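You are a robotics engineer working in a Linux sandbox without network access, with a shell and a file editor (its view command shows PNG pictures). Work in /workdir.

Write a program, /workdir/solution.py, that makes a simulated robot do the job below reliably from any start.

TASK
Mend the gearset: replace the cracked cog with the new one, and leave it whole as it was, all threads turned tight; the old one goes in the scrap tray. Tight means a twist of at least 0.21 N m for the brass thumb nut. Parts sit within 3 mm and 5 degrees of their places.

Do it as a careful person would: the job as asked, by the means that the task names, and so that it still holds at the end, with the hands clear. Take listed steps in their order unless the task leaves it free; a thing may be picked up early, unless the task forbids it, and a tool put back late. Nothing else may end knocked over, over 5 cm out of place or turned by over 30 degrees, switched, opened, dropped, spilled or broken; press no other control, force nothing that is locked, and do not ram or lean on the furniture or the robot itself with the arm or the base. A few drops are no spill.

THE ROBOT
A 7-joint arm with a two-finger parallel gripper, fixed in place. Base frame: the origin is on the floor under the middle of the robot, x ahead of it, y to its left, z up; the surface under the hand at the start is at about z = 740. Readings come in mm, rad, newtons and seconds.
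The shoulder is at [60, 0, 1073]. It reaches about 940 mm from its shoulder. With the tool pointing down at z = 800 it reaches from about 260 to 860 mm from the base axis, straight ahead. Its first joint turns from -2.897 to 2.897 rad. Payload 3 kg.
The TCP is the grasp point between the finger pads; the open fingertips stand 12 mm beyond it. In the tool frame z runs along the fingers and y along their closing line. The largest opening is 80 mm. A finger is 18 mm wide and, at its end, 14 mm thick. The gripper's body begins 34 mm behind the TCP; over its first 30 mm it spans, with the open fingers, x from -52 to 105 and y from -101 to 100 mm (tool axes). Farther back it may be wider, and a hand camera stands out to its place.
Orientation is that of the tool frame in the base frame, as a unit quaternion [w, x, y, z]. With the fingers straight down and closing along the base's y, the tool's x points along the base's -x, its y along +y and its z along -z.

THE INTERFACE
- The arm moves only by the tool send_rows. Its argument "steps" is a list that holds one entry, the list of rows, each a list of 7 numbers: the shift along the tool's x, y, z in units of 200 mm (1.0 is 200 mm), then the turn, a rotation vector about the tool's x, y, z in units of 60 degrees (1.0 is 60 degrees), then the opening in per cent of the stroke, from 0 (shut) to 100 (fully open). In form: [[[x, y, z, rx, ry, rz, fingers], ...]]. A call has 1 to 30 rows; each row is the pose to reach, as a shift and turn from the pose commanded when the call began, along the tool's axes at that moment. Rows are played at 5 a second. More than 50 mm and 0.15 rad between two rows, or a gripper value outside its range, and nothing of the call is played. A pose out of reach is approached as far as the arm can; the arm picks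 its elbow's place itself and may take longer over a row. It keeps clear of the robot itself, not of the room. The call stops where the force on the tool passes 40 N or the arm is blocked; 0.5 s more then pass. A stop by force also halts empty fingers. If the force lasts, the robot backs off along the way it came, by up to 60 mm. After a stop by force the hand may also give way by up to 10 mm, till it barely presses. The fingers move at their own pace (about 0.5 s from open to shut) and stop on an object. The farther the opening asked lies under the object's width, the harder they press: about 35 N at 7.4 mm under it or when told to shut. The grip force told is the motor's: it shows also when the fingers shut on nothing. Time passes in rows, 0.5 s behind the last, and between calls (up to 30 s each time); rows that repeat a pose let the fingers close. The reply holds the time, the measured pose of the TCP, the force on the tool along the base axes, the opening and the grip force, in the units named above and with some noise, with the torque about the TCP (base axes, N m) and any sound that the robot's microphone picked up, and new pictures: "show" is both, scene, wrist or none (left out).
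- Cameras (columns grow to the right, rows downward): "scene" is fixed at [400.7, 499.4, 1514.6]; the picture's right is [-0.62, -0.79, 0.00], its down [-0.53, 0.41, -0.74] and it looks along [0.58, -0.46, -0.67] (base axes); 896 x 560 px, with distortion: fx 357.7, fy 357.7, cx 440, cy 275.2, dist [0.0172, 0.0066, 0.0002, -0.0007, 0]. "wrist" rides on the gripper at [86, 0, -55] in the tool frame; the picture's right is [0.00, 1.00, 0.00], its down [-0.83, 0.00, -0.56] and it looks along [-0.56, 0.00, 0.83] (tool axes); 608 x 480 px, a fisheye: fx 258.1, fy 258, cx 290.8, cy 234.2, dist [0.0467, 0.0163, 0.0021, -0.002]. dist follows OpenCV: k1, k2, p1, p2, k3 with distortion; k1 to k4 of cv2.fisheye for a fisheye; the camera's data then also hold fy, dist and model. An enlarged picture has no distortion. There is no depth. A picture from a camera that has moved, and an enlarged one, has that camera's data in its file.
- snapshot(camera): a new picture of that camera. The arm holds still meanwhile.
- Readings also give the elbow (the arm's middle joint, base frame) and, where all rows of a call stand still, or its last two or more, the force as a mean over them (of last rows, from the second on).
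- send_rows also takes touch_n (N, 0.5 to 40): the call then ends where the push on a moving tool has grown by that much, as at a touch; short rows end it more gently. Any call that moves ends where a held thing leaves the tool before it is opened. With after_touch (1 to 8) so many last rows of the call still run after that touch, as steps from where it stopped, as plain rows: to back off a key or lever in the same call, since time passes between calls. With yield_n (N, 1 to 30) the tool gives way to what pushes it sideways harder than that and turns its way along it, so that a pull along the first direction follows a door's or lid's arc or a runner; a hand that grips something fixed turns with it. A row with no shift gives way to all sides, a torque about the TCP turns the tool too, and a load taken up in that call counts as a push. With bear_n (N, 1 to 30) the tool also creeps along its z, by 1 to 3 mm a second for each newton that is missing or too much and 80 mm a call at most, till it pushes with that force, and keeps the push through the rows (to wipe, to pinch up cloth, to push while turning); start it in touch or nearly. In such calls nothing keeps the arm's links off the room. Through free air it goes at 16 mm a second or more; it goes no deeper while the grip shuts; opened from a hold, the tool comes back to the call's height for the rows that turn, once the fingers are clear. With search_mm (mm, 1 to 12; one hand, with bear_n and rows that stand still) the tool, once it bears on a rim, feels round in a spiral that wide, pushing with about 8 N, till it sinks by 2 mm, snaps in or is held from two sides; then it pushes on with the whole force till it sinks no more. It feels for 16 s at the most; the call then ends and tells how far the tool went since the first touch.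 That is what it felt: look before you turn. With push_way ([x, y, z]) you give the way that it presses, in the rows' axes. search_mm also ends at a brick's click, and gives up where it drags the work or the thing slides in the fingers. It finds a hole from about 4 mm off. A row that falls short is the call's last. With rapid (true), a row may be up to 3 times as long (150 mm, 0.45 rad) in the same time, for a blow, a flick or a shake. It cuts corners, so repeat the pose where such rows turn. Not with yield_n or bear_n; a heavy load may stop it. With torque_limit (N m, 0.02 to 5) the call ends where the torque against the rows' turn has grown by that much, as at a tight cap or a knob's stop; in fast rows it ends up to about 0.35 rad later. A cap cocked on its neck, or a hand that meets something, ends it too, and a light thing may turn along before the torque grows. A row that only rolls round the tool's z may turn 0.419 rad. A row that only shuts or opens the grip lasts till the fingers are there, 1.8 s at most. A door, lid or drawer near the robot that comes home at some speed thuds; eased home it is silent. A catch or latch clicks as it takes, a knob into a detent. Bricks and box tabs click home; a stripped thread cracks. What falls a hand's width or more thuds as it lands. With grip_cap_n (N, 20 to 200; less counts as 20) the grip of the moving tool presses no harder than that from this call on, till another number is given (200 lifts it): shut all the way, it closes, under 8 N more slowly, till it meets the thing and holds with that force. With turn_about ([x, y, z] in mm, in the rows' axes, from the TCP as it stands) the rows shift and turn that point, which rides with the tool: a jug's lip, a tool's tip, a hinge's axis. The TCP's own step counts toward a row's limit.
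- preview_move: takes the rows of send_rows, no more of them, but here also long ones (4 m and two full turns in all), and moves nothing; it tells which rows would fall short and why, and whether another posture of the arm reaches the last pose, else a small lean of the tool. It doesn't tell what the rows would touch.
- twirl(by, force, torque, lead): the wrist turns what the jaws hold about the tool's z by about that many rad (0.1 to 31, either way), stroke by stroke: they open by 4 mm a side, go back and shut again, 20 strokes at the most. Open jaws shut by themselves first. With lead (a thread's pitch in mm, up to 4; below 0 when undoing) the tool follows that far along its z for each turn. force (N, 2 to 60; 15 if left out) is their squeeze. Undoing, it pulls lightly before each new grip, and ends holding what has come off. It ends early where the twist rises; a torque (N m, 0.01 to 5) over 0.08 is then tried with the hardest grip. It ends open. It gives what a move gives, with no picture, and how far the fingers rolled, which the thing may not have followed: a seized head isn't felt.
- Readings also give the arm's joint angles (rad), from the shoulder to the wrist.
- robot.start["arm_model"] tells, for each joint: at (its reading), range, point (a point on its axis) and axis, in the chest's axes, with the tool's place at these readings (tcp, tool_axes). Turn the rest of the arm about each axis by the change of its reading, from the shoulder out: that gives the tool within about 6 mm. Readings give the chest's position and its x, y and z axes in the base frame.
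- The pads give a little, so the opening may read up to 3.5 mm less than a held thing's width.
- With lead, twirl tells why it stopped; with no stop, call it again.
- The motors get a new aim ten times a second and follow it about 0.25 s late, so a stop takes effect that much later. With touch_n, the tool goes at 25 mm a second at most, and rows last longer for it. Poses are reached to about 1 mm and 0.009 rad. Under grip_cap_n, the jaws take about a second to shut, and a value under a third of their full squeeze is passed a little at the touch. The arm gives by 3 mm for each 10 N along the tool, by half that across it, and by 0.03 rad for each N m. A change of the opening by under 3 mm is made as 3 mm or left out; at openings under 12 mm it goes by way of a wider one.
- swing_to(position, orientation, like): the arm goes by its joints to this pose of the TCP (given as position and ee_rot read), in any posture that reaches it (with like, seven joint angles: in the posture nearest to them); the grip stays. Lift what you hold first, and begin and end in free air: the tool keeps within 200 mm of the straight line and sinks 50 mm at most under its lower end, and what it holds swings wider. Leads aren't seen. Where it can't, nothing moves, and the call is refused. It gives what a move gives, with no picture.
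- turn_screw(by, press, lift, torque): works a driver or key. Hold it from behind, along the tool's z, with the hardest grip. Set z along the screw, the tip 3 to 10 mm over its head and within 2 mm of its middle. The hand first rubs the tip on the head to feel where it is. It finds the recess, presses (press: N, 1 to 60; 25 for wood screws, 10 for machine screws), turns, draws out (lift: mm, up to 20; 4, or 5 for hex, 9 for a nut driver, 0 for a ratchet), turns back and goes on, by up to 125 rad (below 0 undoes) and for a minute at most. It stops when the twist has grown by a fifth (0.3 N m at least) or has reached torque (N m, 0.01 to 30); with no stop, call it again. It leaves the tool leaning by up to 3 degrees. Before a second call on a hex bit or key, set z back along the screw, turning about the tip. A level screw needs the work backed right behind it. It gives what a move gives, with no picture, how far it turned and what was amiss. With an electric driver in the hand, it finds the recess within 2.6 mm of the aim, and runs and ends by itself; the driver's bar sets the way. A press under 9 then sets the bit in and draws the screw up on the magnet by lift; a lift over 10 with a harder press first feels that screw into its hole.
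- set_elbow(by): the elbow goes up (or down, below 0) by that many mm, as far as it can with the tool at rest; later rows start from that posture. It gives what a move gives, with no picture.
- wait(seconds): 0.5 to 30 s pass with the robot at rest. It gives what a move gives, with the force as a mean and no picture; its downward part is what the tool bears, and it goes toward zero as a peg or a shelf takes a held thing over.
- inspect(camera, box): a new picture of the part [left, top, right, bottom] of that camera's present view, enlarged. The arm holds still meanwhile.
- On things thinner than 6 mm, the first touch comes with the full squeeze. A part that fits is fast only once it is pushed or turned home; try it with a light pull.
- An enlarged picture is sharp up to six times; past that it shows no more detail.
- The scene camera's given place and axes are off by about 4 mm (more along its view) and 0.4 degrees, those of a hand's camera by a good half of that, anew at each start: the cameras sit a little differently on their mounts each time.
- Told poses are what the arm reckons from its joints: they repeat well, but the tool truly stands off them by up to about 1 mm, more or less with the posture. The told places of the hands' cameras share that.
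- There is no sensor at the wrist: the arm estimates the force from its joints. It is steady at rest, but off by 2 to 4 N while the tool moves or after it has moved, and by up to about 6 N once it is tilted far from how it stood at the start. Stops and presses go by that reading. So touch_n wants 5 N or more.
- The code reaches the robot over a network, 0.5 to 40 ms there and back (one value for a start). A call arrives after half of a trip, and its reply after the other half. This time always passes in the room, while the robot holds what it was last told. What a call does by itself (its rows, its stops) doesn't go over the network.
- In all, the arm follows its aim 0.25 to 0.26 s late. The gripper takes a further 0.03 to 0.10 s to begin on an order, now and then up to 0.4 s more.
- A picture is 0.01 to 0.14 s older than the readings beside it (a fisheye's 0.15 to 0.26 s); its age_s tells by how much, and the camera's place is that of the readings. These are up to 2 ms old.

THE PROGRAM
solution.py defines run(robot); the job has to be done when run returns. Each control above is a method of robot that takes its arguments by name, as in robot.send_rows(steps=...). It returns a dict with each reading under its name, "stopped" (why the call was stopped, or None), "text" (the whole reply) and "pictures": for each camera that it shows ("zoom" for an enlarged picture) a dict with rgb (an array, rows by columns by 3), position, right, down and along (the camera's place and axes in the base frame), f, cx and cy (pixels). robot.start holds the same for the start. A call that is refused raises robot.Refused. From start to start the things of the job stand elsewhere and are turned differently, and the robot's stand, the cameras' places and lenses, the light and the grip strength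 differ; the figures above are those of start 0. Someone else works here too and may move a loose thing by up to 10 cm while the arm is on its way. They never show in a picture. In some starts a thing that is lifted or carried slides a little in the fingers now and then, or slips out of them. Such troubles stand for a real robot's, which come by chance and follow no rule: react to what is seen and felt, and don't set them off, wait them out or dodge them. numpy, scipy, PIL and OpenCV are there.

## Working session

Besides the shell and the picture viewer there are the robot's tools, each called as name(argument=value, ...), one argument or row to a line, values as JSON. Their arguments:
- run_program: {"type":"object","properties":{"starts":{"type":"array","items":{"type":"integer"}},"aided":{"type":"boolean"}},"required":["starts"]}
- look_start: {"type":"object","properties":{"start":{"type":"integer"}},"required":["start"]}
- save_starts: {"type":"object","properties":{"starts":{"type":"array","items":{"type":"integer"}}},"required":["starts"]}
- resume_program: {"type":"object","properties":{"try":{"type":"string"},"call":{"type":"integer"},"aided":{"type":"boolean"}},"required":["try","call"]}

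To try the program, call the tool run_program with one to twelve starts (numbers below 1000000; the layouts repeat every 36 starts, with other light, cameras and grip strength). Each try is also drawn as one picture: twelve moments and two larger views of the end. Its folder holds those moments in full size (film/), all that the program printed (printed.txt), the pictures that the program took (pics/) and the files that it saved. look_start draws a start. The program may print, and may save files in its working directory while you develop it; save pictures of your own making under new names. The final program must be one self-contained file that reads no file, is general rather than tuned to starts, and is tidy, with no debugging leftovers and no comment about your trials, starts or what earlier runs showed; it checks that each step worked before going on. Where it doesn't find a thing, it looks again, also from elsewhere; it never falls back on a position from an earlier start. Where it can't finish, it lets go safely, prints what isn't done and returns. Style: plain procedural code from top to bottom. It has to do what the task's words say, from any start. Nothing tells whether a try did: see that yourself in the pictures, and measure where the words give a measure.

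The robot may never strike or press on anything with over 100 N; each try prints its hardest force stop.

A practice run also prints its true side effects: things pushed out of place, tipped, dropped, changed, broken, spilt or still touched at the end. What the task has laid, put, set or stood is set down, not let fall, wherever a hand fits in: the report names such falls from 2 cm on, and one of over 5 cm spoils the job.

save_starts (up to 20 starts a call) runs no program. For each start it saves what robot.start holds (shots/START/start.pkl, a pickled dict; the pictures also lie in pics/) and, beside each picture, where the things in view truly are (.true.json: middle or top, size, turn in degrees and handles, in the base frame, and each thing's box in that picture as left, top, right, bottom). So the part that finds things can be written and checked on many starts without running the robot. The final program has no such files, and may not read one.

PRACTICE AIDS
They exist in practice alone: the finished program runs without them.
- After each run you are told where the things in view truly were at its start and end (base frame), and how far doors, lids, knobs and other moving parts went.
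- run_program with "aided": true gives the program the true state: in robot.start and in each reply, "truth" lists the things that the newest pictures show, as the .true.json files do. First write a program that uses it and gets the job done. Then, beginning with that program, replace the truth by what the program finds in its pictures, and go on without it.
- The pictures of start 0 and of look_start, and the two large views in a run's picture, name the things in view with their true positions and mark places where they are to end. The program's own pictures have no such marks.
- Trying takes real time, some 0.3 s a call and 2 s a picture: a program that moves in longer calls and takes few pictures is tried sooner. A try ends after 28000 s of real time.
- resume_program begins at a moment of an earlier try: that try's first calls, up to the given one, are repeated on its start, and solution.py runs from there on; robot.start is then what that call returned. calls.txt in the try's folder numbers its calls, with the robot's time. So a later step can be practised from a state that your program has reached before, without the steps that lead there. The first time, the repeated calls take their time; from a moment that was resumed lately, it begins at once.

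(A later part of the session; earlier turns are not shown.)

View /workdir/tmp/m.png

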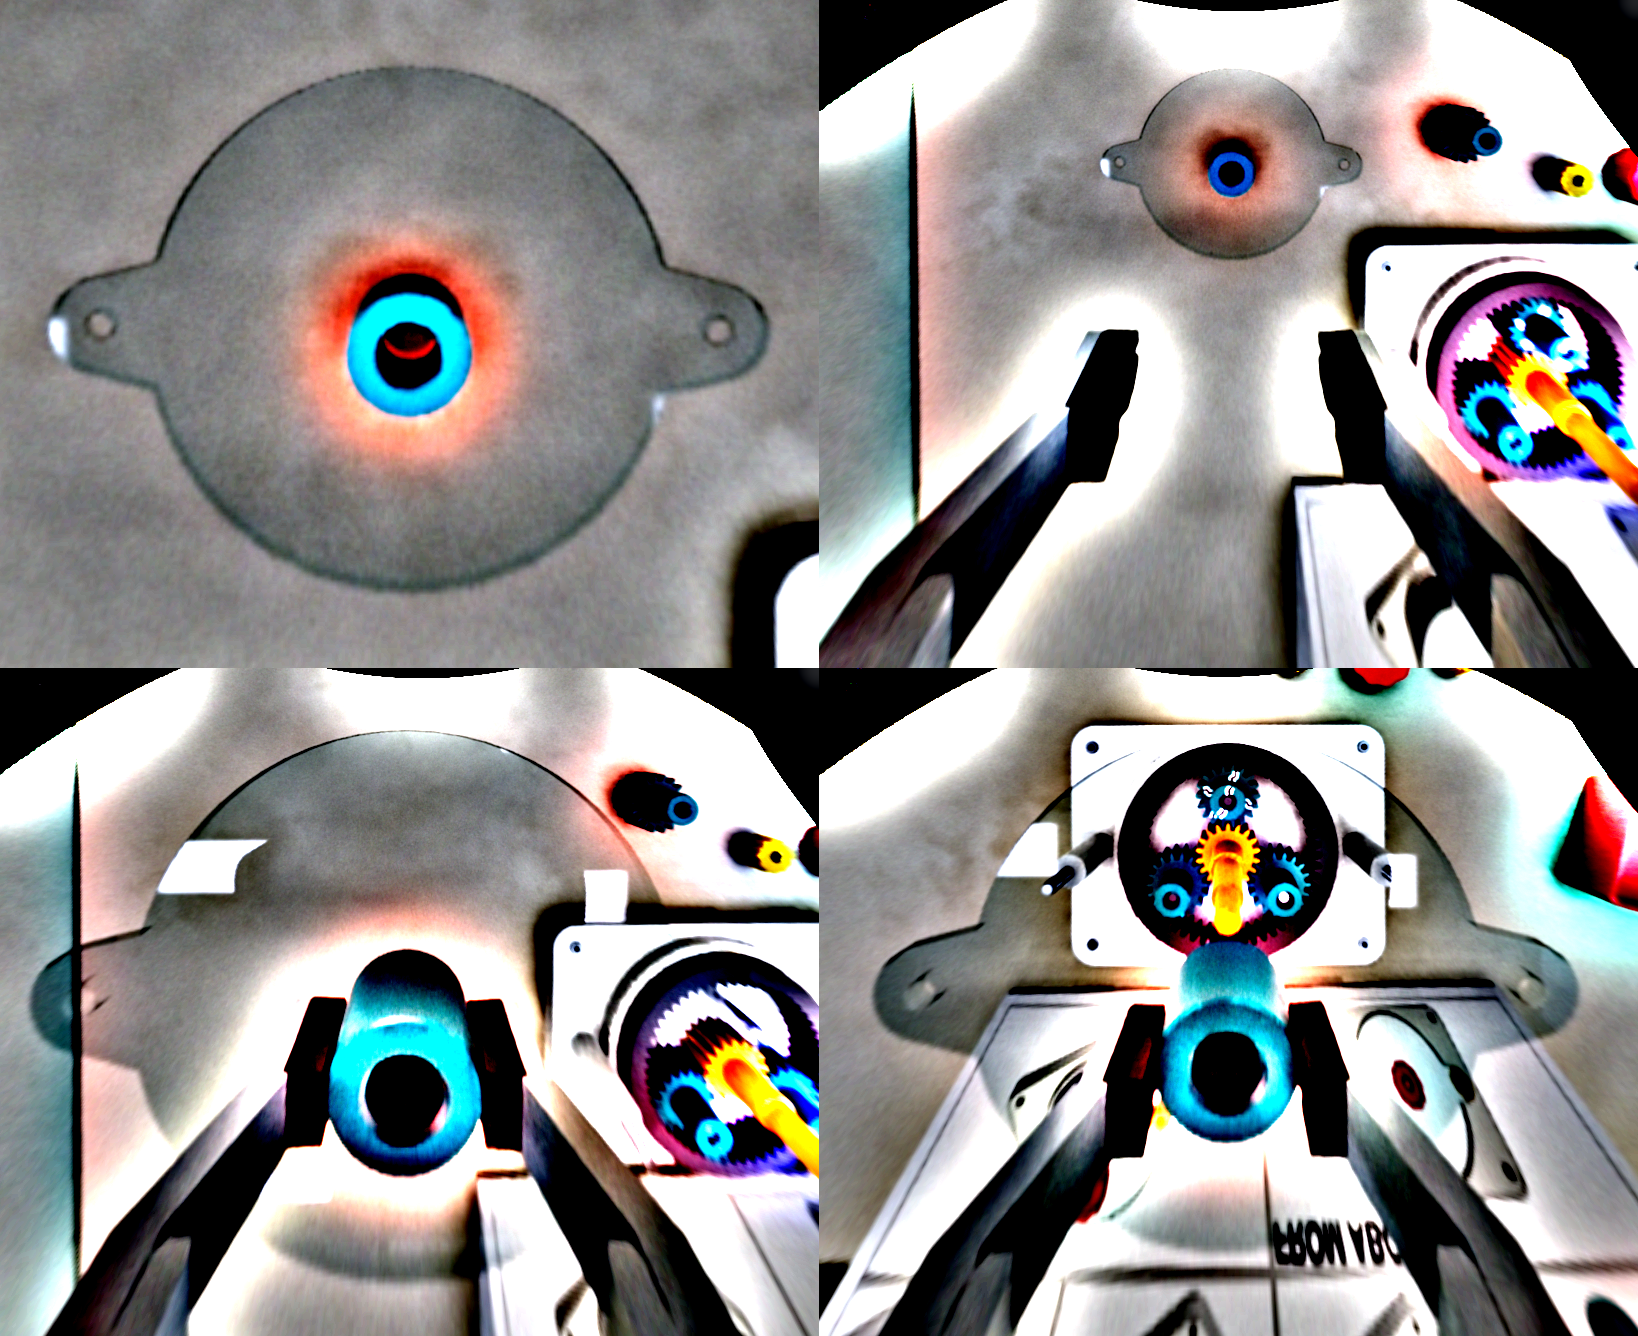

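```bash
cd /workdir; ls; wc -l src/*; cat src/p1.py
```

```text
__pycache__
devlib.py
e1.py
e2.py
e3.py
e4.py
e5.py
e6.py
e7.py
mk.sh
mont.py
pics
reach.py
runs
shots
solution.py
src
start0
summ.py
tmp
vis.py
   56 src/dev.py
  244 src/p1.py
  214 src/p2.py
  210 src/p3.py
  325 src/p4.py
  301 src/p5.py
 1350 total
"""Mend the planetary gearset: swap its cracked cog for the new one and close it again.

Lengths are in mm and angles in degrees. A pose is a 4x4 matrix. The gearset's frame has its
origin on the floor under the sun shaft, x along the two studs and one cog on its -y side.
"""
from itertools import combinations
from types import SimpleNamespace

import cv2
import numpy as np
from scipy.ndimage import binary_fill_holes, distance_transform_edt
from scipy.optimize import least_squares
from scipy.spatial.transform import Rotation

TABLE = 740.0
PLATE = TABLE + 14
GEAR_TOP = TABLE + 30
GUARD_SEAT = TABLE + 50
NUT_SEAT = TABLE + 55
KNOB_SEAT = TABLE + 75
SHAFT_TOP = TABLE + 91
SCREWS = np.array([[109.8 * i, 79.9 * j, PLATE + 1.6] for i in (-1, 1) for j in (-1, 1)])
STUDS = np.array([[-104.0, 0.0], [104.0, 0.0]])
PINS = 44 * np.array([[np.cos(a), np.sin(a)] for a in np.radians([-90, 30, 150])])
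STUD_TOP = TABLE + 65
PIN_TOP = TABLE + 45
PITCH = 1.25
TIGHT = 0.35


class Trouble(Exception):
    """A step did not work out, and may be tried again."""


class Stuck(Exception):
    """The job cannot go on."""


# ---------------------------------------------------------------- geometry

def spin(degrees, axis=(0, 0, 1)):
    return Rotation.from_rotvec(np.radians(degrees) * np.asarray(axis, float)).as_matrix()


def pose(position, rotation=np.eye(3)):
    matrix = np.eye(4)
    matrix[:3, :3], matrix[:3, 3] = rotation, position
    return matrix


def offset(change):
    """The pose made of three shifts and a rotation vector."""
    return pose(change[:3], Rotation.from_rotvec(np.radians(change[3:])).as_matrix())


def upright(xy, z, yaw):
    return pose([xy[0], xy[1], z], spin(yaw))


def turned(frame, degrees, axis=(0, 0, 1)):
    return frame @ pose([0, 0, 0], spin(degrees, axis))


def yaw_of(frame):
    return heading(frame[:2, 0])


def tilt_of(frame):
    return np.degrees(np.arccos(np.clip(frame[2, 2], -1, 1)))


def apart(frame, other):
    return np.linalg.norm(frame[:2, 3] - other[:2, 3])


def placed(frame, points):
    return np.asarray(points, float) @ frame[:3, :3].T + frame[:3, 3]


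def heading(vector):
    return np.degrees(np.arctan2(vector[1], vector[0]))


def wrapped(angle, period=360):
    return (angle + period / 2) % period - period / 2


def circle(radius, z, count, middle=(0, 0)):
    a = np.linspace(0, 2 * np.pi, count, endpoint=False)
    return np.c_[middle[0] + radius * np.cos(a), middle[1] + radius * np.sin(a), np.full(count, z)]


# ---------------------------------------------------------------- cameras

def make_view(picture, mount=np.eye(4), tool=None, width=None):
    """A picture with its camera's pose, corrected by the mount, and the hand as it then stood."""
    axes = np.array([picture["right"], picture["down"], picture["along"]], float).T
    told = pose(picture["position"], Rotation.from_matrix(axes).as_matrix())
    return SimpleNamespace(picture=picture, rgb=picture["rgb"], told=told, pose=told @ mount, tool=tool, width=width)


def lens_curve(picture):
    """Angles off the optical axis and the image radii, in focal lengths, that they fall on."""
    k = picture["dist"]
    if picture.get("model") == "fisheye":
        angle = np.linspace(0, 1.5, 600)
        return angle, angle * np.polyval([k[3], k[2], k[1], k[0], 1], angle ** 2)
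    angle = np.linspace(0, 1.1, 600)
    return angle, np.tan(angle) * np.polyval([k[4], k[1], k[0], 1], np.tan(angle) ** 2)


def project(view, points):
    p = view.picture
    x, y, z = np.moveaxis(placed(np.linalg.inv(view.pose), points), -1, 0)
    off = np.maximum(np.hypot(x, y), 1e-9)
    scale = np.interp(np.arctan2(off, z), *lens_curve(p)) / off
    return np.stack([p["cx"] + p["f"] * x * scale, p["cy"] + p["fy"] * y * scale], -1)


def rays(view, pixels):
    p = view.picture
    x, y = (pixels[..., 0] - p["cx"]) / p["f"], (pixels[..., 1] - p["cy"]) / p["fy"]
    off = np.maximum(np.hypot(x, y), 1e-9)
    angle = np.interp(off, *lens_curve(p)[::-1])
    return np.stack([x / off * np.sin(angle), y / off * np.sin(angle), np.cos(angle)], -1) @ view.pose[:3, :3].T


def on_level(view, pixels, z):
    way = rays(view, np.asarray(pixels, float))
    return view.pose[:3, 3] + way * ((z - view.pose[2, 3]) / np.minimum(way[..., 2:], -1e-3))


def sample(view, image, points):
    """The image's values where the points show; zero outside it."""
    at = project(view, points).astype(np.float32)
    rows = at.reshape(-1, at.shape[-2], 2)
    return cv2.remap(image, rows, None, cv2.INTER_LINEAR).reshape(at.shape[:-1] + image.shape[2:])


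def level_grid(half_x, half_y, step, z):
    x, y = np.meshgrid(np.arange(-half_x, half_x + step / 2, step), np.arange(-half_y, half_y + step / 2, step))
    return np.stack([x, y, np.full(x.shape, z)], -1)


def grey(view):
    return view.rgb.astype(np.float32).mean(2)


def colour_mask(view, colour):
    r, g, b = np.moveaxis(cv2.GaussianBlur(view.rgb.astype(np.float32), (0, 0), 0.6), -1, 0)
    if colour == "red":
        return r - np.maximum(g, b) > 0.38 * r + 6
    if colour == "teal":
        return (np.minimum(g, 1.15 * b) - r > 0.27 * g + 4) & (b < 1.7 * g)
    return (np.minimum(r, g) - b > 0.27 * r + 4) & (r > 0.9 * g)


def dark_marks(view, size):
    """How much darker than its surroundings each pixel is, as a share of them."""
    image = cv2.GaussianBlur(grey(view), (0, 0), 0.7)
    around = cv2.morphologyEx(image, cv2.MORPH_CLOSE, np.ones((size, size), np.uint8))
    return (around - image) / (around + 20)


def blobs(view, mask, z):
    """The middle and width of each patch of the mask, taken to be at height z."""
    count, _, stats, middles = cv2.connectedComponentsWithStats(mask.astype(np.uint8))
    found = []
    for i in range(1, count):
        if stats[i, cv2.CC_STAT_AREA] < 25:
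            continue
        middle = on_level(view, middles[i], z)
        a, b, c = rays(view, middles[i] + np.array([[0, 0], [1, 0], [0, 1]]))
        area = stats[i, cv2.CC_STAT_AREA] * np.linalg.norm(np.cross(b - a, c - a))
        width = 2 * np.sqrt(area / np.pi) * np.linalg.norm(middle - view.pose[:3, 3])
        found.append((middle, width))
    return found


# ---------------------------------------------------------------- finding the gearset

def spot_gearset(view):
    """The gearset's rough pose: a red knob in a dark ring, between two nuts, over three cogs."""
    light = grey(view)
    teal, brass = (cv2.blur(colour_mask(view, c).astype(np.float32), (3, 3)) for c in ("teal", "brass"))
    dots = cv2.dilate(dark_marks(view, 7), np.ones((5, 5), np.uint8))
    nuts = np.vstack([circle(9, NUT_SEAT + 12, 8, stud) for stud in STUDS])
    cogs = np.vstack([circle(14, GEAR_TOP + 2, 8, pin) for pin in PINS])
    corners = np.vstack([circle(12, PLATE, 8, screw) for screw in SCREWS])
    best, best_score = None, 1.3
    for middle, width in blobs(view, colour_mask(view, "red"), SHAFT_TOP - 7):
        if not 35 < width < 70:
            continue
        frames = [upright(middle, 0, yaw) for yaw in range(360)]

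        def seen(image, points):
            return sample(view, image, np.array([placed(frame, points) for frame in frames]))

        ring = np.median(seen(light, circle(76, GEAR_TOP, 24)))
        plate = np.median(seen(light, corners), 1)
        score = (1 - (ring + 1) / (plate + 1) + seen(brass, nuts).mean(1) + seen(teal, cogs).mean(1)
                 + 2 * np.minimum(seen(dots, SCREWS), 0.25).mean(1))
        score = np.convolve(np.tile(score, 3), np.ones(5) / 5, "same")[360:720]
        if score.max() > best_score:
            best, best_score = frames[score.argmax()], score.max()
    return best


def gearset_marks(view, gearset, reach):
    """The base's screws and the shaft's top, each as its place in the gearset and its pixel."""
    marks = []
    for screw in SCREWS:
        grid = placed(gearset, screw + level_grid(reach + 8, reach + 8, 0.25, 0))
        patch = sample(view, grey(view), grid)
        dot = cv2.GaussianBlur(patch, (0, 0), 4)[32:-32, 32:-32]
        around = cv2.GaussianBlur(patch, (0, 0), 12)[32:-32, 32:-32]
        depth = (around - dot) / (np.median(patch) + 1)
        if patch.min() > 0 and depth.max() > 0.1 and np.median(patch) > 110:
            at = np.unravel_index(depth.argmax(), depth.shape)
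            marks.append((screw, project(view, grid[32:-32, 32:-32][at])))
    top = np.array([0, 0, SHAFT_TOP - 1.3])
    for middle, width in blobs(view, colour_mask(view, "brass"), top[2]):
        if 8 < width < 15 and np.linalg.norm(middle - placed(gearset, top)) < reach:
            marks.append((top, project(view, middle)))
    return marks


def calibrate(views, gearset):
    """Fit the gearset's pose and the hand camera's true seat to marks seen from several sides.
    Gives both, and the number of marks that agree with them."""
    x = np.r_[gearset[:2, 3], yaw_of(gearset), np.zeros(6)]

    def misses(x):
        frame, out = upright(x, 0, x[2]), []
        for view, seen in zip(views, marks):
            view.pose = view.told @ offset(x[3:])
            out += [(on_level(view, pixel, place[2]) - placed(frame, place))[:2] for place, pixel in seen]
        return np.r_[np.ravel(out), x[3:] * [0.1, 0.1, 0.05, 0.8, 0.8, 0.8]]

    for reach, loss in ((11, "soft_l1"), (4, "cauchy")):
        marks = [gearset_marks(view, gearset, reach) for view in views]
        x = least_squares(misses, x, loss=loss, f_scale=0.5).x
        gearset, miss = upright(x, 0, x[2]), misses(x)[:-6]
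    return gearset, offset(x[3:]), np.sum(np.linalg.norm(miss.reshape(-1, 2), axis=1) < 1)
```

```bash
cd /workdir; cat src/p2.py src/p3.py
```

```text
# ---------------------------------------------------------------- the leaflet and the free table

LEAFLET_MARKS = (("red", [[152, 142, 0], [-100, 78, 0], [102, 48, 0], [192, 176, 0]]), ("teal", [[-151, 141, 0]]))
LEAFLET_SHEET = pose([0, 0, TABLE], spin(60, (1, 0, 0)))


def spot_leaflet(views, gearset):
    """The pose of the foot of the leaflet that stands by the gearset, from its coloured marks."""
    shifts = level_grid(140, 100, 4, 0).reshape(-1, 1, 3) + [0, 195, 0]
    images = [[cv2.GaussianBlur(colour_mask(view, colour).astype(np.float32), (0, 0), 2.5)
               for colour, _ in LEAFLET_MARKS] for view in views]
    best, best_score = None, 4.0
    for side in (gearset, turned(gearset, 180)):
        for yaw in range(-12, 13, 2):
            sheet = upright((0, 0), 0, yaw) @ LEAFLET_SHEET
            seen = [np.hstack([sample(view, image, placed(side, placed(sheet, marks) + shifts))
                               for image, (_, marks) in zip(masks, LEAFLET_MARKS)])
                    for view, masks in zip(views, images)]
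            score = np.sqrt(np.sum(seen, 0)).sum(1)
            if score.max() > best_score:
                best, best_score = side @ pose(shifts[score.argmax(), 0], spin(yaw)), score.max()
    return best


def behind_leaflet(leaflet, eye, points):
    """Whether the leaflet stands between the eye and each point."""
    if leaflet is None:
        return np.zeros(np.shape(points)[:-1], bool)
    into = np.linalg.inv(leaflet @ LEAFLET_SHEET)
    eye, points = placed(into, eye), placed(into, points)
    share = eye[2] / (eye[2] - points[..., 2:] + 1e-9)
    x, y, _ = np.moveaxis(eye + (points - eye) * share, -1, 0)
    return (share[..., 0] > 0) & (share[..., 0] < 1) & (np.abs(x) < 220) & (np.abs(y - 150) < 165)


def behind_hand(view, way):
    """Whether the gripper's own body or fingers hide what lies along each ray."""
    eye, way = placed(np.linalg.inv(view.tool), view.pose[:3, 3]), way @ view.tool[:3, :3]
    hidden = way[..., 2] < -0.4 * way[..., 0]
    for face in (11, 0, -11):
        reach = (face - eye[0]) / np.minimum(way[..., 0], -1e-6)
        side, z = np.abs(eye[1] + reach * way[..., 1]) - view.width / 2, eye[2] + reach * way[..., 2]
        hidden |= (side > -1.5) & (side < 19 + np.maximum(0, 10 - z) * 0.7) & (z < 14.5)
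    return hidden


def free_table(views, gearset, leaflet):
    """Places on the table round the gearset, and how much bare top lies round each."""
    step = 8
    local = level_grid(600, 520, step, TABLE)
    grid = placed(gearset, local)
    near = (np.abs(local[..., 0]) < 260) & (np.abs(local[..., 1]) < 200)
    on_plate = (np.abs(local[..., 0]) < 135) & (np.abs(local[..., 1]) < 105)
    bare = np.zeros(near.shape, bool)
    for view in views:
        eye = view.pose[:3, 3]
        colour = sample(view, cv2.blur(view.rgb.astype(np.float32), (3, 3)), grid)
        shown = (colour.min(2) > 20) & ~behind_hand(view, grid - eye) & ~behind_leaflet(leaflet, eye, grid)
        if (shown & near & ~on_plate).sum() < 100:
            continue
        shade = np.log(colour + 5) - np.log(np.median(colour[shown & near & ~on_plate], 0) + 5)
        light = shade.mean(2)
        edge = cv2.morphologyEx(shade, cv2.MORPH_GRADIENT, np.ones((3, 3), np.uint8)).max(2) > 0.1
        plain = shown & ~on_plate & ~edge & (np.ptp(shade, axis=2) < 0.11) & (light > -0.45) & (light < 0.25)
        _, labels = cv2.connectedComponents(plain.astype(np.uint8), connectivity=4)
        bare |= plain & np.isin(labels, labels[plain & near])
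    if leaflet is not None:
        x, y, _ = np.moveaxis(placed(np.linalg.inv(leaflet), grid), -1, 0)
        bare &= (np.abs(x) > 215) | (np.abs(y - 95) > 105)
    return grid.reshape(-1, 3), step * distance_transform_edt(np.pad(bare, 1))[1:-1, 1:-1].ravel()


# ---------------------------------------------------------------- the parts' outlines

def disc(radius):
    return lambda x, y: np.hypot(x, y) - radius


def lobed(tip, root, count, crest, foot):
    def outline(x, y):
        phase = np.abs(wrapped(np.arctan2(y, x) * count / (2 * np.pi), 1))
        return np.hypot(x, y) - np.interp(phase, [crest, foot], [tip, root])
    return outline


def oblong(half_x, half_y):
    return lambda x, y: np.maximum(np.abs(x) - half_x, np.abs(y) - half_y)


def make_kind(colour, tiers, period, grip=None, grip_z=None, half=None):
    """A kind of part. Its frame lies in the middle of its underside, and each tier is
    (from z, to z, radius, outline). It looks the same again after a turn by the period."""
    radius, height = max(tier[2] for tier in tiers), tiers[-1][1]
    return SimpleNamespace(colour=colour, tiers=tiers, period=period, grip=grip, grip_z=grip_z, radius=radius,
                           height=height, half=half or (radius, radius), span=np.hypot(radius, height / 2))


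TEETH = (0.5, 15.8, 24, lobed(24, 18.6, 18, 0.08, 0.3))
COG = make_kind("teal", [TEETH, (16, 31.5, 12, disc(12))], 20, grip=23.3, grip_z=30)
SUN = make_kind("brass", [TEETH, (16, 36, 13, disc(13)), (36, 61, 9.5, disc(9.5)), (61, 77, 6, disc(6))], 20)
KNOB = make_kind("red", [(0.5, 15.5, 25.5, lobed(25.5, 23.6, 10, 0.1, 0.45))], 36, grip=49.5, grip_z=13.5)
NUT = make_kind("brass", [(0, 5, 9.5, disc(9.5)), (5, 15.7, 14.5, lobed(14.5, 13, 12, 0.03, 0.35))], 30,
                grip=28.5, grip_z=14.5)
GUARD = make_kind("teal", [(5, 22.7, 19, disc(19))], 180, grip=37.7, grip_z=20, half=(118, 88))
TRAY = make_kind("red", [(0, 30, 78, oblong(58.5, 48.5))], 180, half=(60, 50))


def outline_gap(kind, where, eye, way):
    """How far each ray passes outside the part; below zero where it meets it."""
    eye, way = placed(np.linalg.inv(where), eye), way @ where[:3, :3]
    climb = np.copysign(np.maximum(np.abs(way[:, 2]), 1e-6), way[:, 2])
    nearest = way @ ([0, 0, kind.height / 2] - eye)
    gaps = []
    for low, high, _, outline in kind.tiers:
        ends = np.clip((np.array([[low], [high]]) - eye[2]) / climb, nearest - kind.span - 5, nearest + kind.span + 5)
        reach = np.linspace(*ends, 9)
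        gaps.append(outline(eye[0] + reach * way[:, 0], eye[1] + reach * way[:, 1]).min(0))
    return np.min(gaps, 0)


def pixel_rays(view):
    return rays(view, np.moveaxis(np.indices(view.rgb.shape[:2])[::-1], 0, -1))


def own_colour(kind, view, others):
    """Where the view shows the kind's colour, and where other known parts account for that."""
    mask = colour_mask(view, kind.colour)
    way = pixel_rays(view)[mask]
    taken = np.zeros_like(mask)
    for other in others:
        if other.kind.colour == kind.colour:
            taken[mask] |= outline_gap(other.kind, other.pose, view.pose[:3, 3], way) < 2.5
    return mask, taken


def part_pixels(kind, view, where, others, held):
    """The rays round a part that tell something about it, and whether each shows its colour."""
    mask, taken = own_colour(kind, view, others)
    way = pixel_rays(view)
    middle = placed(where, [0, 0, kind.height / 2]) - view.pose[:3, 3]
    telling = (np.linalg.norm(np.cross(way, middle), axis=2) < kind.span + 12) & (way @ middle > 0)
    telling &= cv2.erode(view.rgb.max(2), np.ones((3, 3), np.uint8)) > 3
    if not held:
        telling &= ~taken & ~behind_hand(view, way)
    elif kind is COG:
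        hub = SimpleNamespace(**{**vars(COG), "tiers": COG.tiers[1:]})
        telling[telling] = (~behind_hand(view, way[telling])
                            | (outline_gap(hub, where, view.pose[:3, 3], way[telling]) < -1))
    if kind is NUT:
        telling &= mask | (view.rgb[..., :2].min(2) < 248)
    if kind is TRAY:
        telling &= cv2.dilate(colour_mask(view, "teal").astype(np.uint8), np.ones((7, 7), np.uint8)) == 0
    keep = np.random.default_rng(0).permutation(int(telling.sum()))[:9000]
    return view.pose[:3, 3], way[telling][keep], binary_fill_holes(mask)[telling][keep]


def fit_part(kind, views, guess, freedom, others=(), held=False):
    """Move a part's outline onto its colour in the views. The freedom says how far it may have
    shifted along and tipped about the base's axes (the tool's if it is held), and turned about its own.
    Gives its pose and the share of it that agrees with the views."""
    freedom = np.array(freedom, float)
    steps = np.eye(6)[freedom > 0] * [0.2, 0.2, 0.2, 0.6, 0.6, 0.6]
    axes = pose(placed(guess, [0, 0, kind.height / 2]), views[0].tool[:3, :3] if held else np.eye(3))
    pixels = [part_pixels(kind, view, guess, others, held) for view in views]
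    colour = np.concatenate([shown for _, _, shown in pixels])
    if colour.sum() < 30:
        return guess, 0.0

    def moved(x):
        return turned(axes @ offset(np.r_[x[:5], 0]) @ np.linalg.inv(axes) @ guess, x[5])

    def gaps(x, some):
        return np.concatenate([outline_gap(kind, moved(x), eye, way[use]) for (eye, way, _), use in zip(pixels, some)])

    x, every = np.zeros(6), [np.ones(len(way), bool) for _, way, _ in pixels]
    for soft in (4.0, 2.0, 1.0, 0.6):
        if freedom[5] >= kind.period / 2 and soft > 1:
            turns = [np.r_[x[:5], turn * kind.period] for turn in np.linspace(-0.5, 0.5, 12, endpoint=False)]
            x = min(turns, key=lambda x: np.sum((gaps(x, every) < 0) != colour))
        edge = [np.abs(outline_gap(kind, moved(x), eye, way)) < 4 * soft for eye, way, _ in pixels]
        shown = colour[np.concatenate(edge)]

        def misfit(x):
            return np.r_[0.25 - 0.25 * np.tanh(gaps(x, edge) / soft) - 0.5 * shown, x / np.maximum(freedom, 1e-3)]

        for _ in range(3):
            miss = misfit(x)
            slopes = np.stack([misfit(x + step / 2) - misfit(x - step / 2) for step in steps], 1)
            x = x - np.linalg.lstsq(slopes, miss, rcond=None)[0] @ steps
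    gap = gaps(x, every)
    return moved(x), np.sum((gap < 0) & colour) / max(np.sum((gap < 0) | (colour & (gap < 5))), 1)


def turn_guard_to_ears(view, where):
    """Turn the guard's pose till the faint edges of its two clear ears fit the view."""
    arc = np.radians(np.linspace(-75, 75, 11))
    flank = np.linspace([88, 19.3], [106, 14.6], 10)
    edge = np.vstack([flank, flank * [1, -1], np.c_[104 + 14 * np.cos(arc), 14 * np.sin(arc)]])
    out = np.vstack([[[0.25, 0.97]] * 10, [[0.25, -0.97]] * 10, np.c_[np.cos(arc), np.sin(arc)]])
    light = np.log(cv2.GaussianBlur(grey(view), (0, 0), 0.8) + 10)
    frames = [where @ pose([0, 0, 2.5], spin(turn)) for turn in np.arange(-90, 90, 0.1)]

    def along(ring):
        ring = np.c_[np.vstack([ring, -ring]), np.zeros(2 * len(ring))]
        return sample(view, light, np.array([placed(frame, ring) for frame in frames]))

    step = along(edge + 2 * out) - along(edge - 2 * out)
    score = np.where(step > -0.1, np.clip(step, -0.03, 0.12), 0.06).mean(1)
    top = np.roll(score, 900 - score.argmax())[880:921]
    weight = np.maximum(top - 0.6 * top.max(), 0)
    turn = 0.1 * (score.argmax() + weight @ np.arange(-20, 21) / weight.sum()) - 90
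    return turned(where, turn), score.max() > 0.015


# ---------------------------------------------------------------- the arm's reach and room

# A state of the tool is (x, y, z, lean about x, lean about y, yaw); its yaw counts whole turns.
DOWN = np.diag([-1.0, 1.0, -1.0])
SHOULDER = np.array([60.0, 0.0, 1073.0])
UPPER_ARM, FOREARM = 326.6, 392.8
YAW_RANGE = (-105, 195)
HIGH = TABLE + 350
HOVER = 50

# The gripper's body, the box at its back, the camera, its bracket and the wrist, in tool axes.
HAND = np.array([[[-24, -102, -100], [24, 102, -34]], [[-53, -19, -100], [0, 19, -44]],
                 [[62, -28, -120], [108, 28, -33]], [[0, -28, -120], [108, 28, -52]],
                 [[-60, -60, -270], [60, 60, -100]]], float)


def tool_pose(state):
    return offset(np.r_[state[:5], 0]) @ pose([0, 0, 0], spin(state[5]) @ DOWN)


def state_of(tool, near_yaw):
    axis = np.cross([0, 0, 1], -tool[:3, 2])
    lean = axis / max(np.linalg.norm(axis), 1e-9) * tilt_of(tool @ pose([0, 0, 0], DOWN))
    yaw = yaw_of(offset(np.r_[0, 0, 0, lean])[:3, :3].T @ tool[:3, :3] @ DOWN)
    return np.r_[tool[:3, 3], lean[:2], near_yaw + wrapped(yaw - near_yaw)]


def bearing(position):
    return heading(position[:2] - SHOULDER[:2])


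def raised(state, by):
    return state + [0, 0, by, 0, 0, 0]


def level_state(xy, z, yaw, farthest=790):
    """The tool straight down over a place, or as near to it and to the yaw as the arm allows."""
    out = np.asarray(xy[:2], float) - SHOULDER[:2]
    xy = SHOULDER[:2] + out * np.clip(np.linalg.norm(out), 330, farthest) / np.linalg.norm(out)
    return np.r_[xy, z, 0, 0, bearing(xy) + np.clip(45 + wrapped(yaw - bearing(xy) - 45), *YAW_RANGE)]


def wrist_at(tool):
    behind = tool[:3, 3] - 207 * tool[:3, 2]
    inward = (SHOULDER - behind) - tool[:3, 2] * ((SHOULDER - behind) @ tool[:3, 2])
    return behind + 88 * inward / np.linalg.norm(inward)


def reachable(state, spare=3):
    return (np.linalg.norm(wrist_at(tool_pose(state)) - SHOULDER) < UPPER_ARM + FOREARM - spare
            and np.linalg.norm(state[:2] - SHOULDER[:2]) > 290
            and YAW_RANGE[0] - 8 <= state[5] - bearing(state) <= YAW_RANGE[1] + 8)


def obstacles(job, but=None):
    """Points on the tops and rims of all that stands on the table, and those of the leaflet."""
    fixed = [level_grid(127, 97, 24, PLATE).reshape(-1, 3), circle(86, GEAR_TOP, 36)]
    fixed += [circle(radius, z, 8, stud) for stud in STUDS for radius, z in ((4, STUD_TOP), (11, GUARD_SEAT))]
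    fixed += [circle(4, PIN_TOP, 4, pin) for pin in PINS]
    points = [placed(job.gearset, np.vstack(fixed))]
    for part in job.parts:
        if part is but or part is job.held:
            continue
        if part.kind is TRAY:
            rim = level_grid(60, 50, 10, 30).reshape(-1, 3)
            points.append(placed(part.pose, rim[(np.abs(rim[:, :2]) >= [60, 50]).any(1)]))
            continue
        points += [placed(part.pose, circle(radius, top, 12)) for _, top, radius, _ in part.kind.tiers]
        if part.kind is GUARD:
            points.append(placed(part.pose, np.vstack([circle(88, 5, 30), circle(116, 5, 2)])))
    tall = np.zeros((0, 3))
    if job.leaflet is not None:
        x, rise = (v.ravel() for v in np.meshgrid(np.linspace(-215, 215, 23), np.linspace(0, 1, 13)))
        tall = placed(job.leaflet, np.vstack([np.c_[x, 152 * rise, TABLE + 268 * rise],
                                              np.c_[x, 195 - 43 * rise, TABLE + 268 * rise][rise > 0]]))
    return np.vstack(points), tall


def box_gap(points, boxes):
    outside = np.maximum(np.maximum(boxes[:, None, 0] - points, points - boxes[:, None, 1]), 0)
    return np.sqrt((outside ** 2).sum(2).min(initial=1e6))


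def clearance(things, state, opening, load=None):
    """The least room between the things and the hand, its forearm and its load (kind, pose in the tool)."""
    tool = tool_pose(state)
    low, tall = (placed(np.linalg.inv(tool), points) for points in things)
    finger = np.array([[[-10, 0, -10], [10, 15, 12]], [[-12, 0, -36], [12, 36, -8]]]) + [0, opening / 2, 0]
    boxes = np.vstack([HAND, finger, np.sort(finger * [1, -1, 1], axis=1)])
    corners = np.array([[box[i, 0], box[j, 1], box[1, 2]] for box in HAND for i in (0, 1) for j in (0, 1)])
    room = [box_gap(low, boxes), box_gap(tall, boxes) - 12, placed(tool, corners)[:, 2].min() - TABLE]
    if load:
        kind, in_hand = load
        box = np.array([[[-kind.half[0], -kind.half[1], 0], [*kind.half, kind.height]]])
        room += [box_gap(placed(np.linalg.inv(in_hand), points), box) - spare for points, spare in ((low, 0), (tall, 12))]
    wrist = wrist_at(tool)
    span = np.linalg.norm(SHOULDER - wrist)
    bend = np.arccos(min(1, (FOREARM ** 2 + span ** 2 - UPPER_ARM ** 2) / (2 * FOREARM * span)))
    rise = np.arcsin((SHOULDER - wrist)[2] / span) + bend
    forearm = spin(bearing(wrist)) @ [-np.cos(rise), 0, np.sin(rise)]
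    along = np.clip((things[1] - wrist) @ forearm, 0, FOREARM)
    room.append(np.linalg.norm(things[1] - wrist - along[:, None] * forearm, axis=1).min(initial=1e3) - 70)
    return min(room)


def between(start, end, step, turn):
    """States from just after the start to the end, at most a step and a turn apart."""
    change = end - start
    count = max(1, np.linalg.norm(change[:3]) / step, np.linalg.norm(change[3:]) / turn)
    return list(np.linspace(start, end, int(np.ceil(count)) + 1)[1:])


def route(job, goal):
    """The lowest free way to the goal: up, across (round one corner if need be) and down."""
    things, start = obstacles(job), job.state
    load = job.held and (job.held.kind, job.in_hand)
    opening = max(job.width, job.held.kind.grip if job.held else job.opening)
    wanted = min(12, clearance(things, goal, opening, load) - 1)

    def way_at(z, via):
        up, over = np.r_[start[:2], z, start[3:]], np.r_[goal[:2], z, goal[3:]]
        corners = [up, over] if via is None else [up, np.r_[via[:2], (up + over)[2:] / 2], over]
        if not reachable(over, 1):
            corners[-1] = np.r_[level_state(over, z, 0, 760)[:2], over[2:]]
        states = [corners[0]] + [s for a, b in zip(corners, corners[1:]) for s in between(a, b, 12, 10)]
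        if all(clearance(things, s, opening, load) >= wanted for s in states[::-1]):
            return corners + [goal]

    lowest = max(start[2], goal[2])
    vias = placed(job.gearset, level_grid(420, 200, 100, 0).reshape(-1, 3))
    vias = [via for via in vias if reachable(level_state(via, lowest, 0, 2000), 10)]
    vias.sort(key=lambda via: np.linalg.norm(via[:2] - start[:2]) + np.linalg.norm(via[:2] - goal[:2]))
    plans = [(z, None) for z in np.arange(lowest, max(lowest, TABLE + 150) + 10, 10)]
    plans += [(z, via) for z in (lowest, max(lowest, TABLE + 140)) for via in vias[:16]]
    plans += [(z, None) for z in np.arange(TABLE + 170, HIGH + 1, 20) if z > lowest]
    for z, via in plans:
        way = way_at(z, via)
        if way:
            return way
    raise Trouble("there is no free way to go")


# ---------------------------------------------------------------- moving

def note(job, reply):
    """Take in a reply's readings, and notice if the held part has gone."""
    w, x, y, z = reply["ee_rot"]
    job.tool = pose(reply["position"], Rotation.from_quat([x, y, z, w]).as_matrix())
    job.state = state_of(job.tool, bearing(job.tool[:3, 3]) - np.degrees(reply["joint angles"][6]))
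    job.width = reply["gripper_width"]
    if job.held:
        job.held.pose = job.tool @ job.in_hand
        if "left the tool" in (reply.get("stopped") or "") or job.width < job.held.kind.grip - 6:
            part, job.held, job.opening = job.held, None, job.width
            part.known = False
            raise Trouble(f"the {part.name} left the fingers")
    return reply


def play(job, states, **how):
    """Send the tool through the states, with the fingers at the job's opening."""
    for first in range(0, len(states), 22):
        rows = []
        for state in states[first:first + 22]:
            step = np.linalg.inv(job.tool) @ tool_pose(state)
            turn = np.degrees(Rotation.from_matrix(step[:3, :3]).as_rotvec())
            rows.append([float(v) for v in (*step[:3, 3] / 200, *turn / 60, min(100, job.opening / 0.8))])
        reply = note(job, job.robot.send_rows(steps=[rows], **how))
        if reply["stopped"]:
            break
    return reply


def go(job, *corners):
    """Move through free air in straight lines."""
    step = 25 if job.held else 40
    states = [s for a, b in zip((job.state, *corners), corners) for s in between(a, b, step, 7)]
    stopped = play(job, states + states[-1:])["stopped"]
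    if stopped and np.linalg.norm(job.state[:3] - corners[-1][:3]) > 6:
        raise Trouble(f"the arm was stopped: {stopped}")


def travel(job, goal):
    go(job, *route(job, goal))


def settle(job, goal):
    """Work off the small error that a move leaves."""
    for _ in range(3):
        miss = goal - job.state
        if np.linalg.norm(miss[:2]) < 0.35 and abs(miss[2]) < 1 and np.abs(miss[3:]).max() < 0.3:
            break
        go(job, goal)


def lower(job, goal, force=7):
    """Sink gently to the goal or to a touch. Gives how far above the goal the tool stopped."""
    play(job, between(job.state, goal, 4, 3), touch_n=force)
    return job.state[2] - goal[2]


def set_fingers(job, opening):
    job.opening = opening
    play(job, [job.state])


def look(job):
    return make_view(job.robot.snapshot(camera="wrist")["pictures"]["wrist"], job.mount, job.tool, job.width)
```

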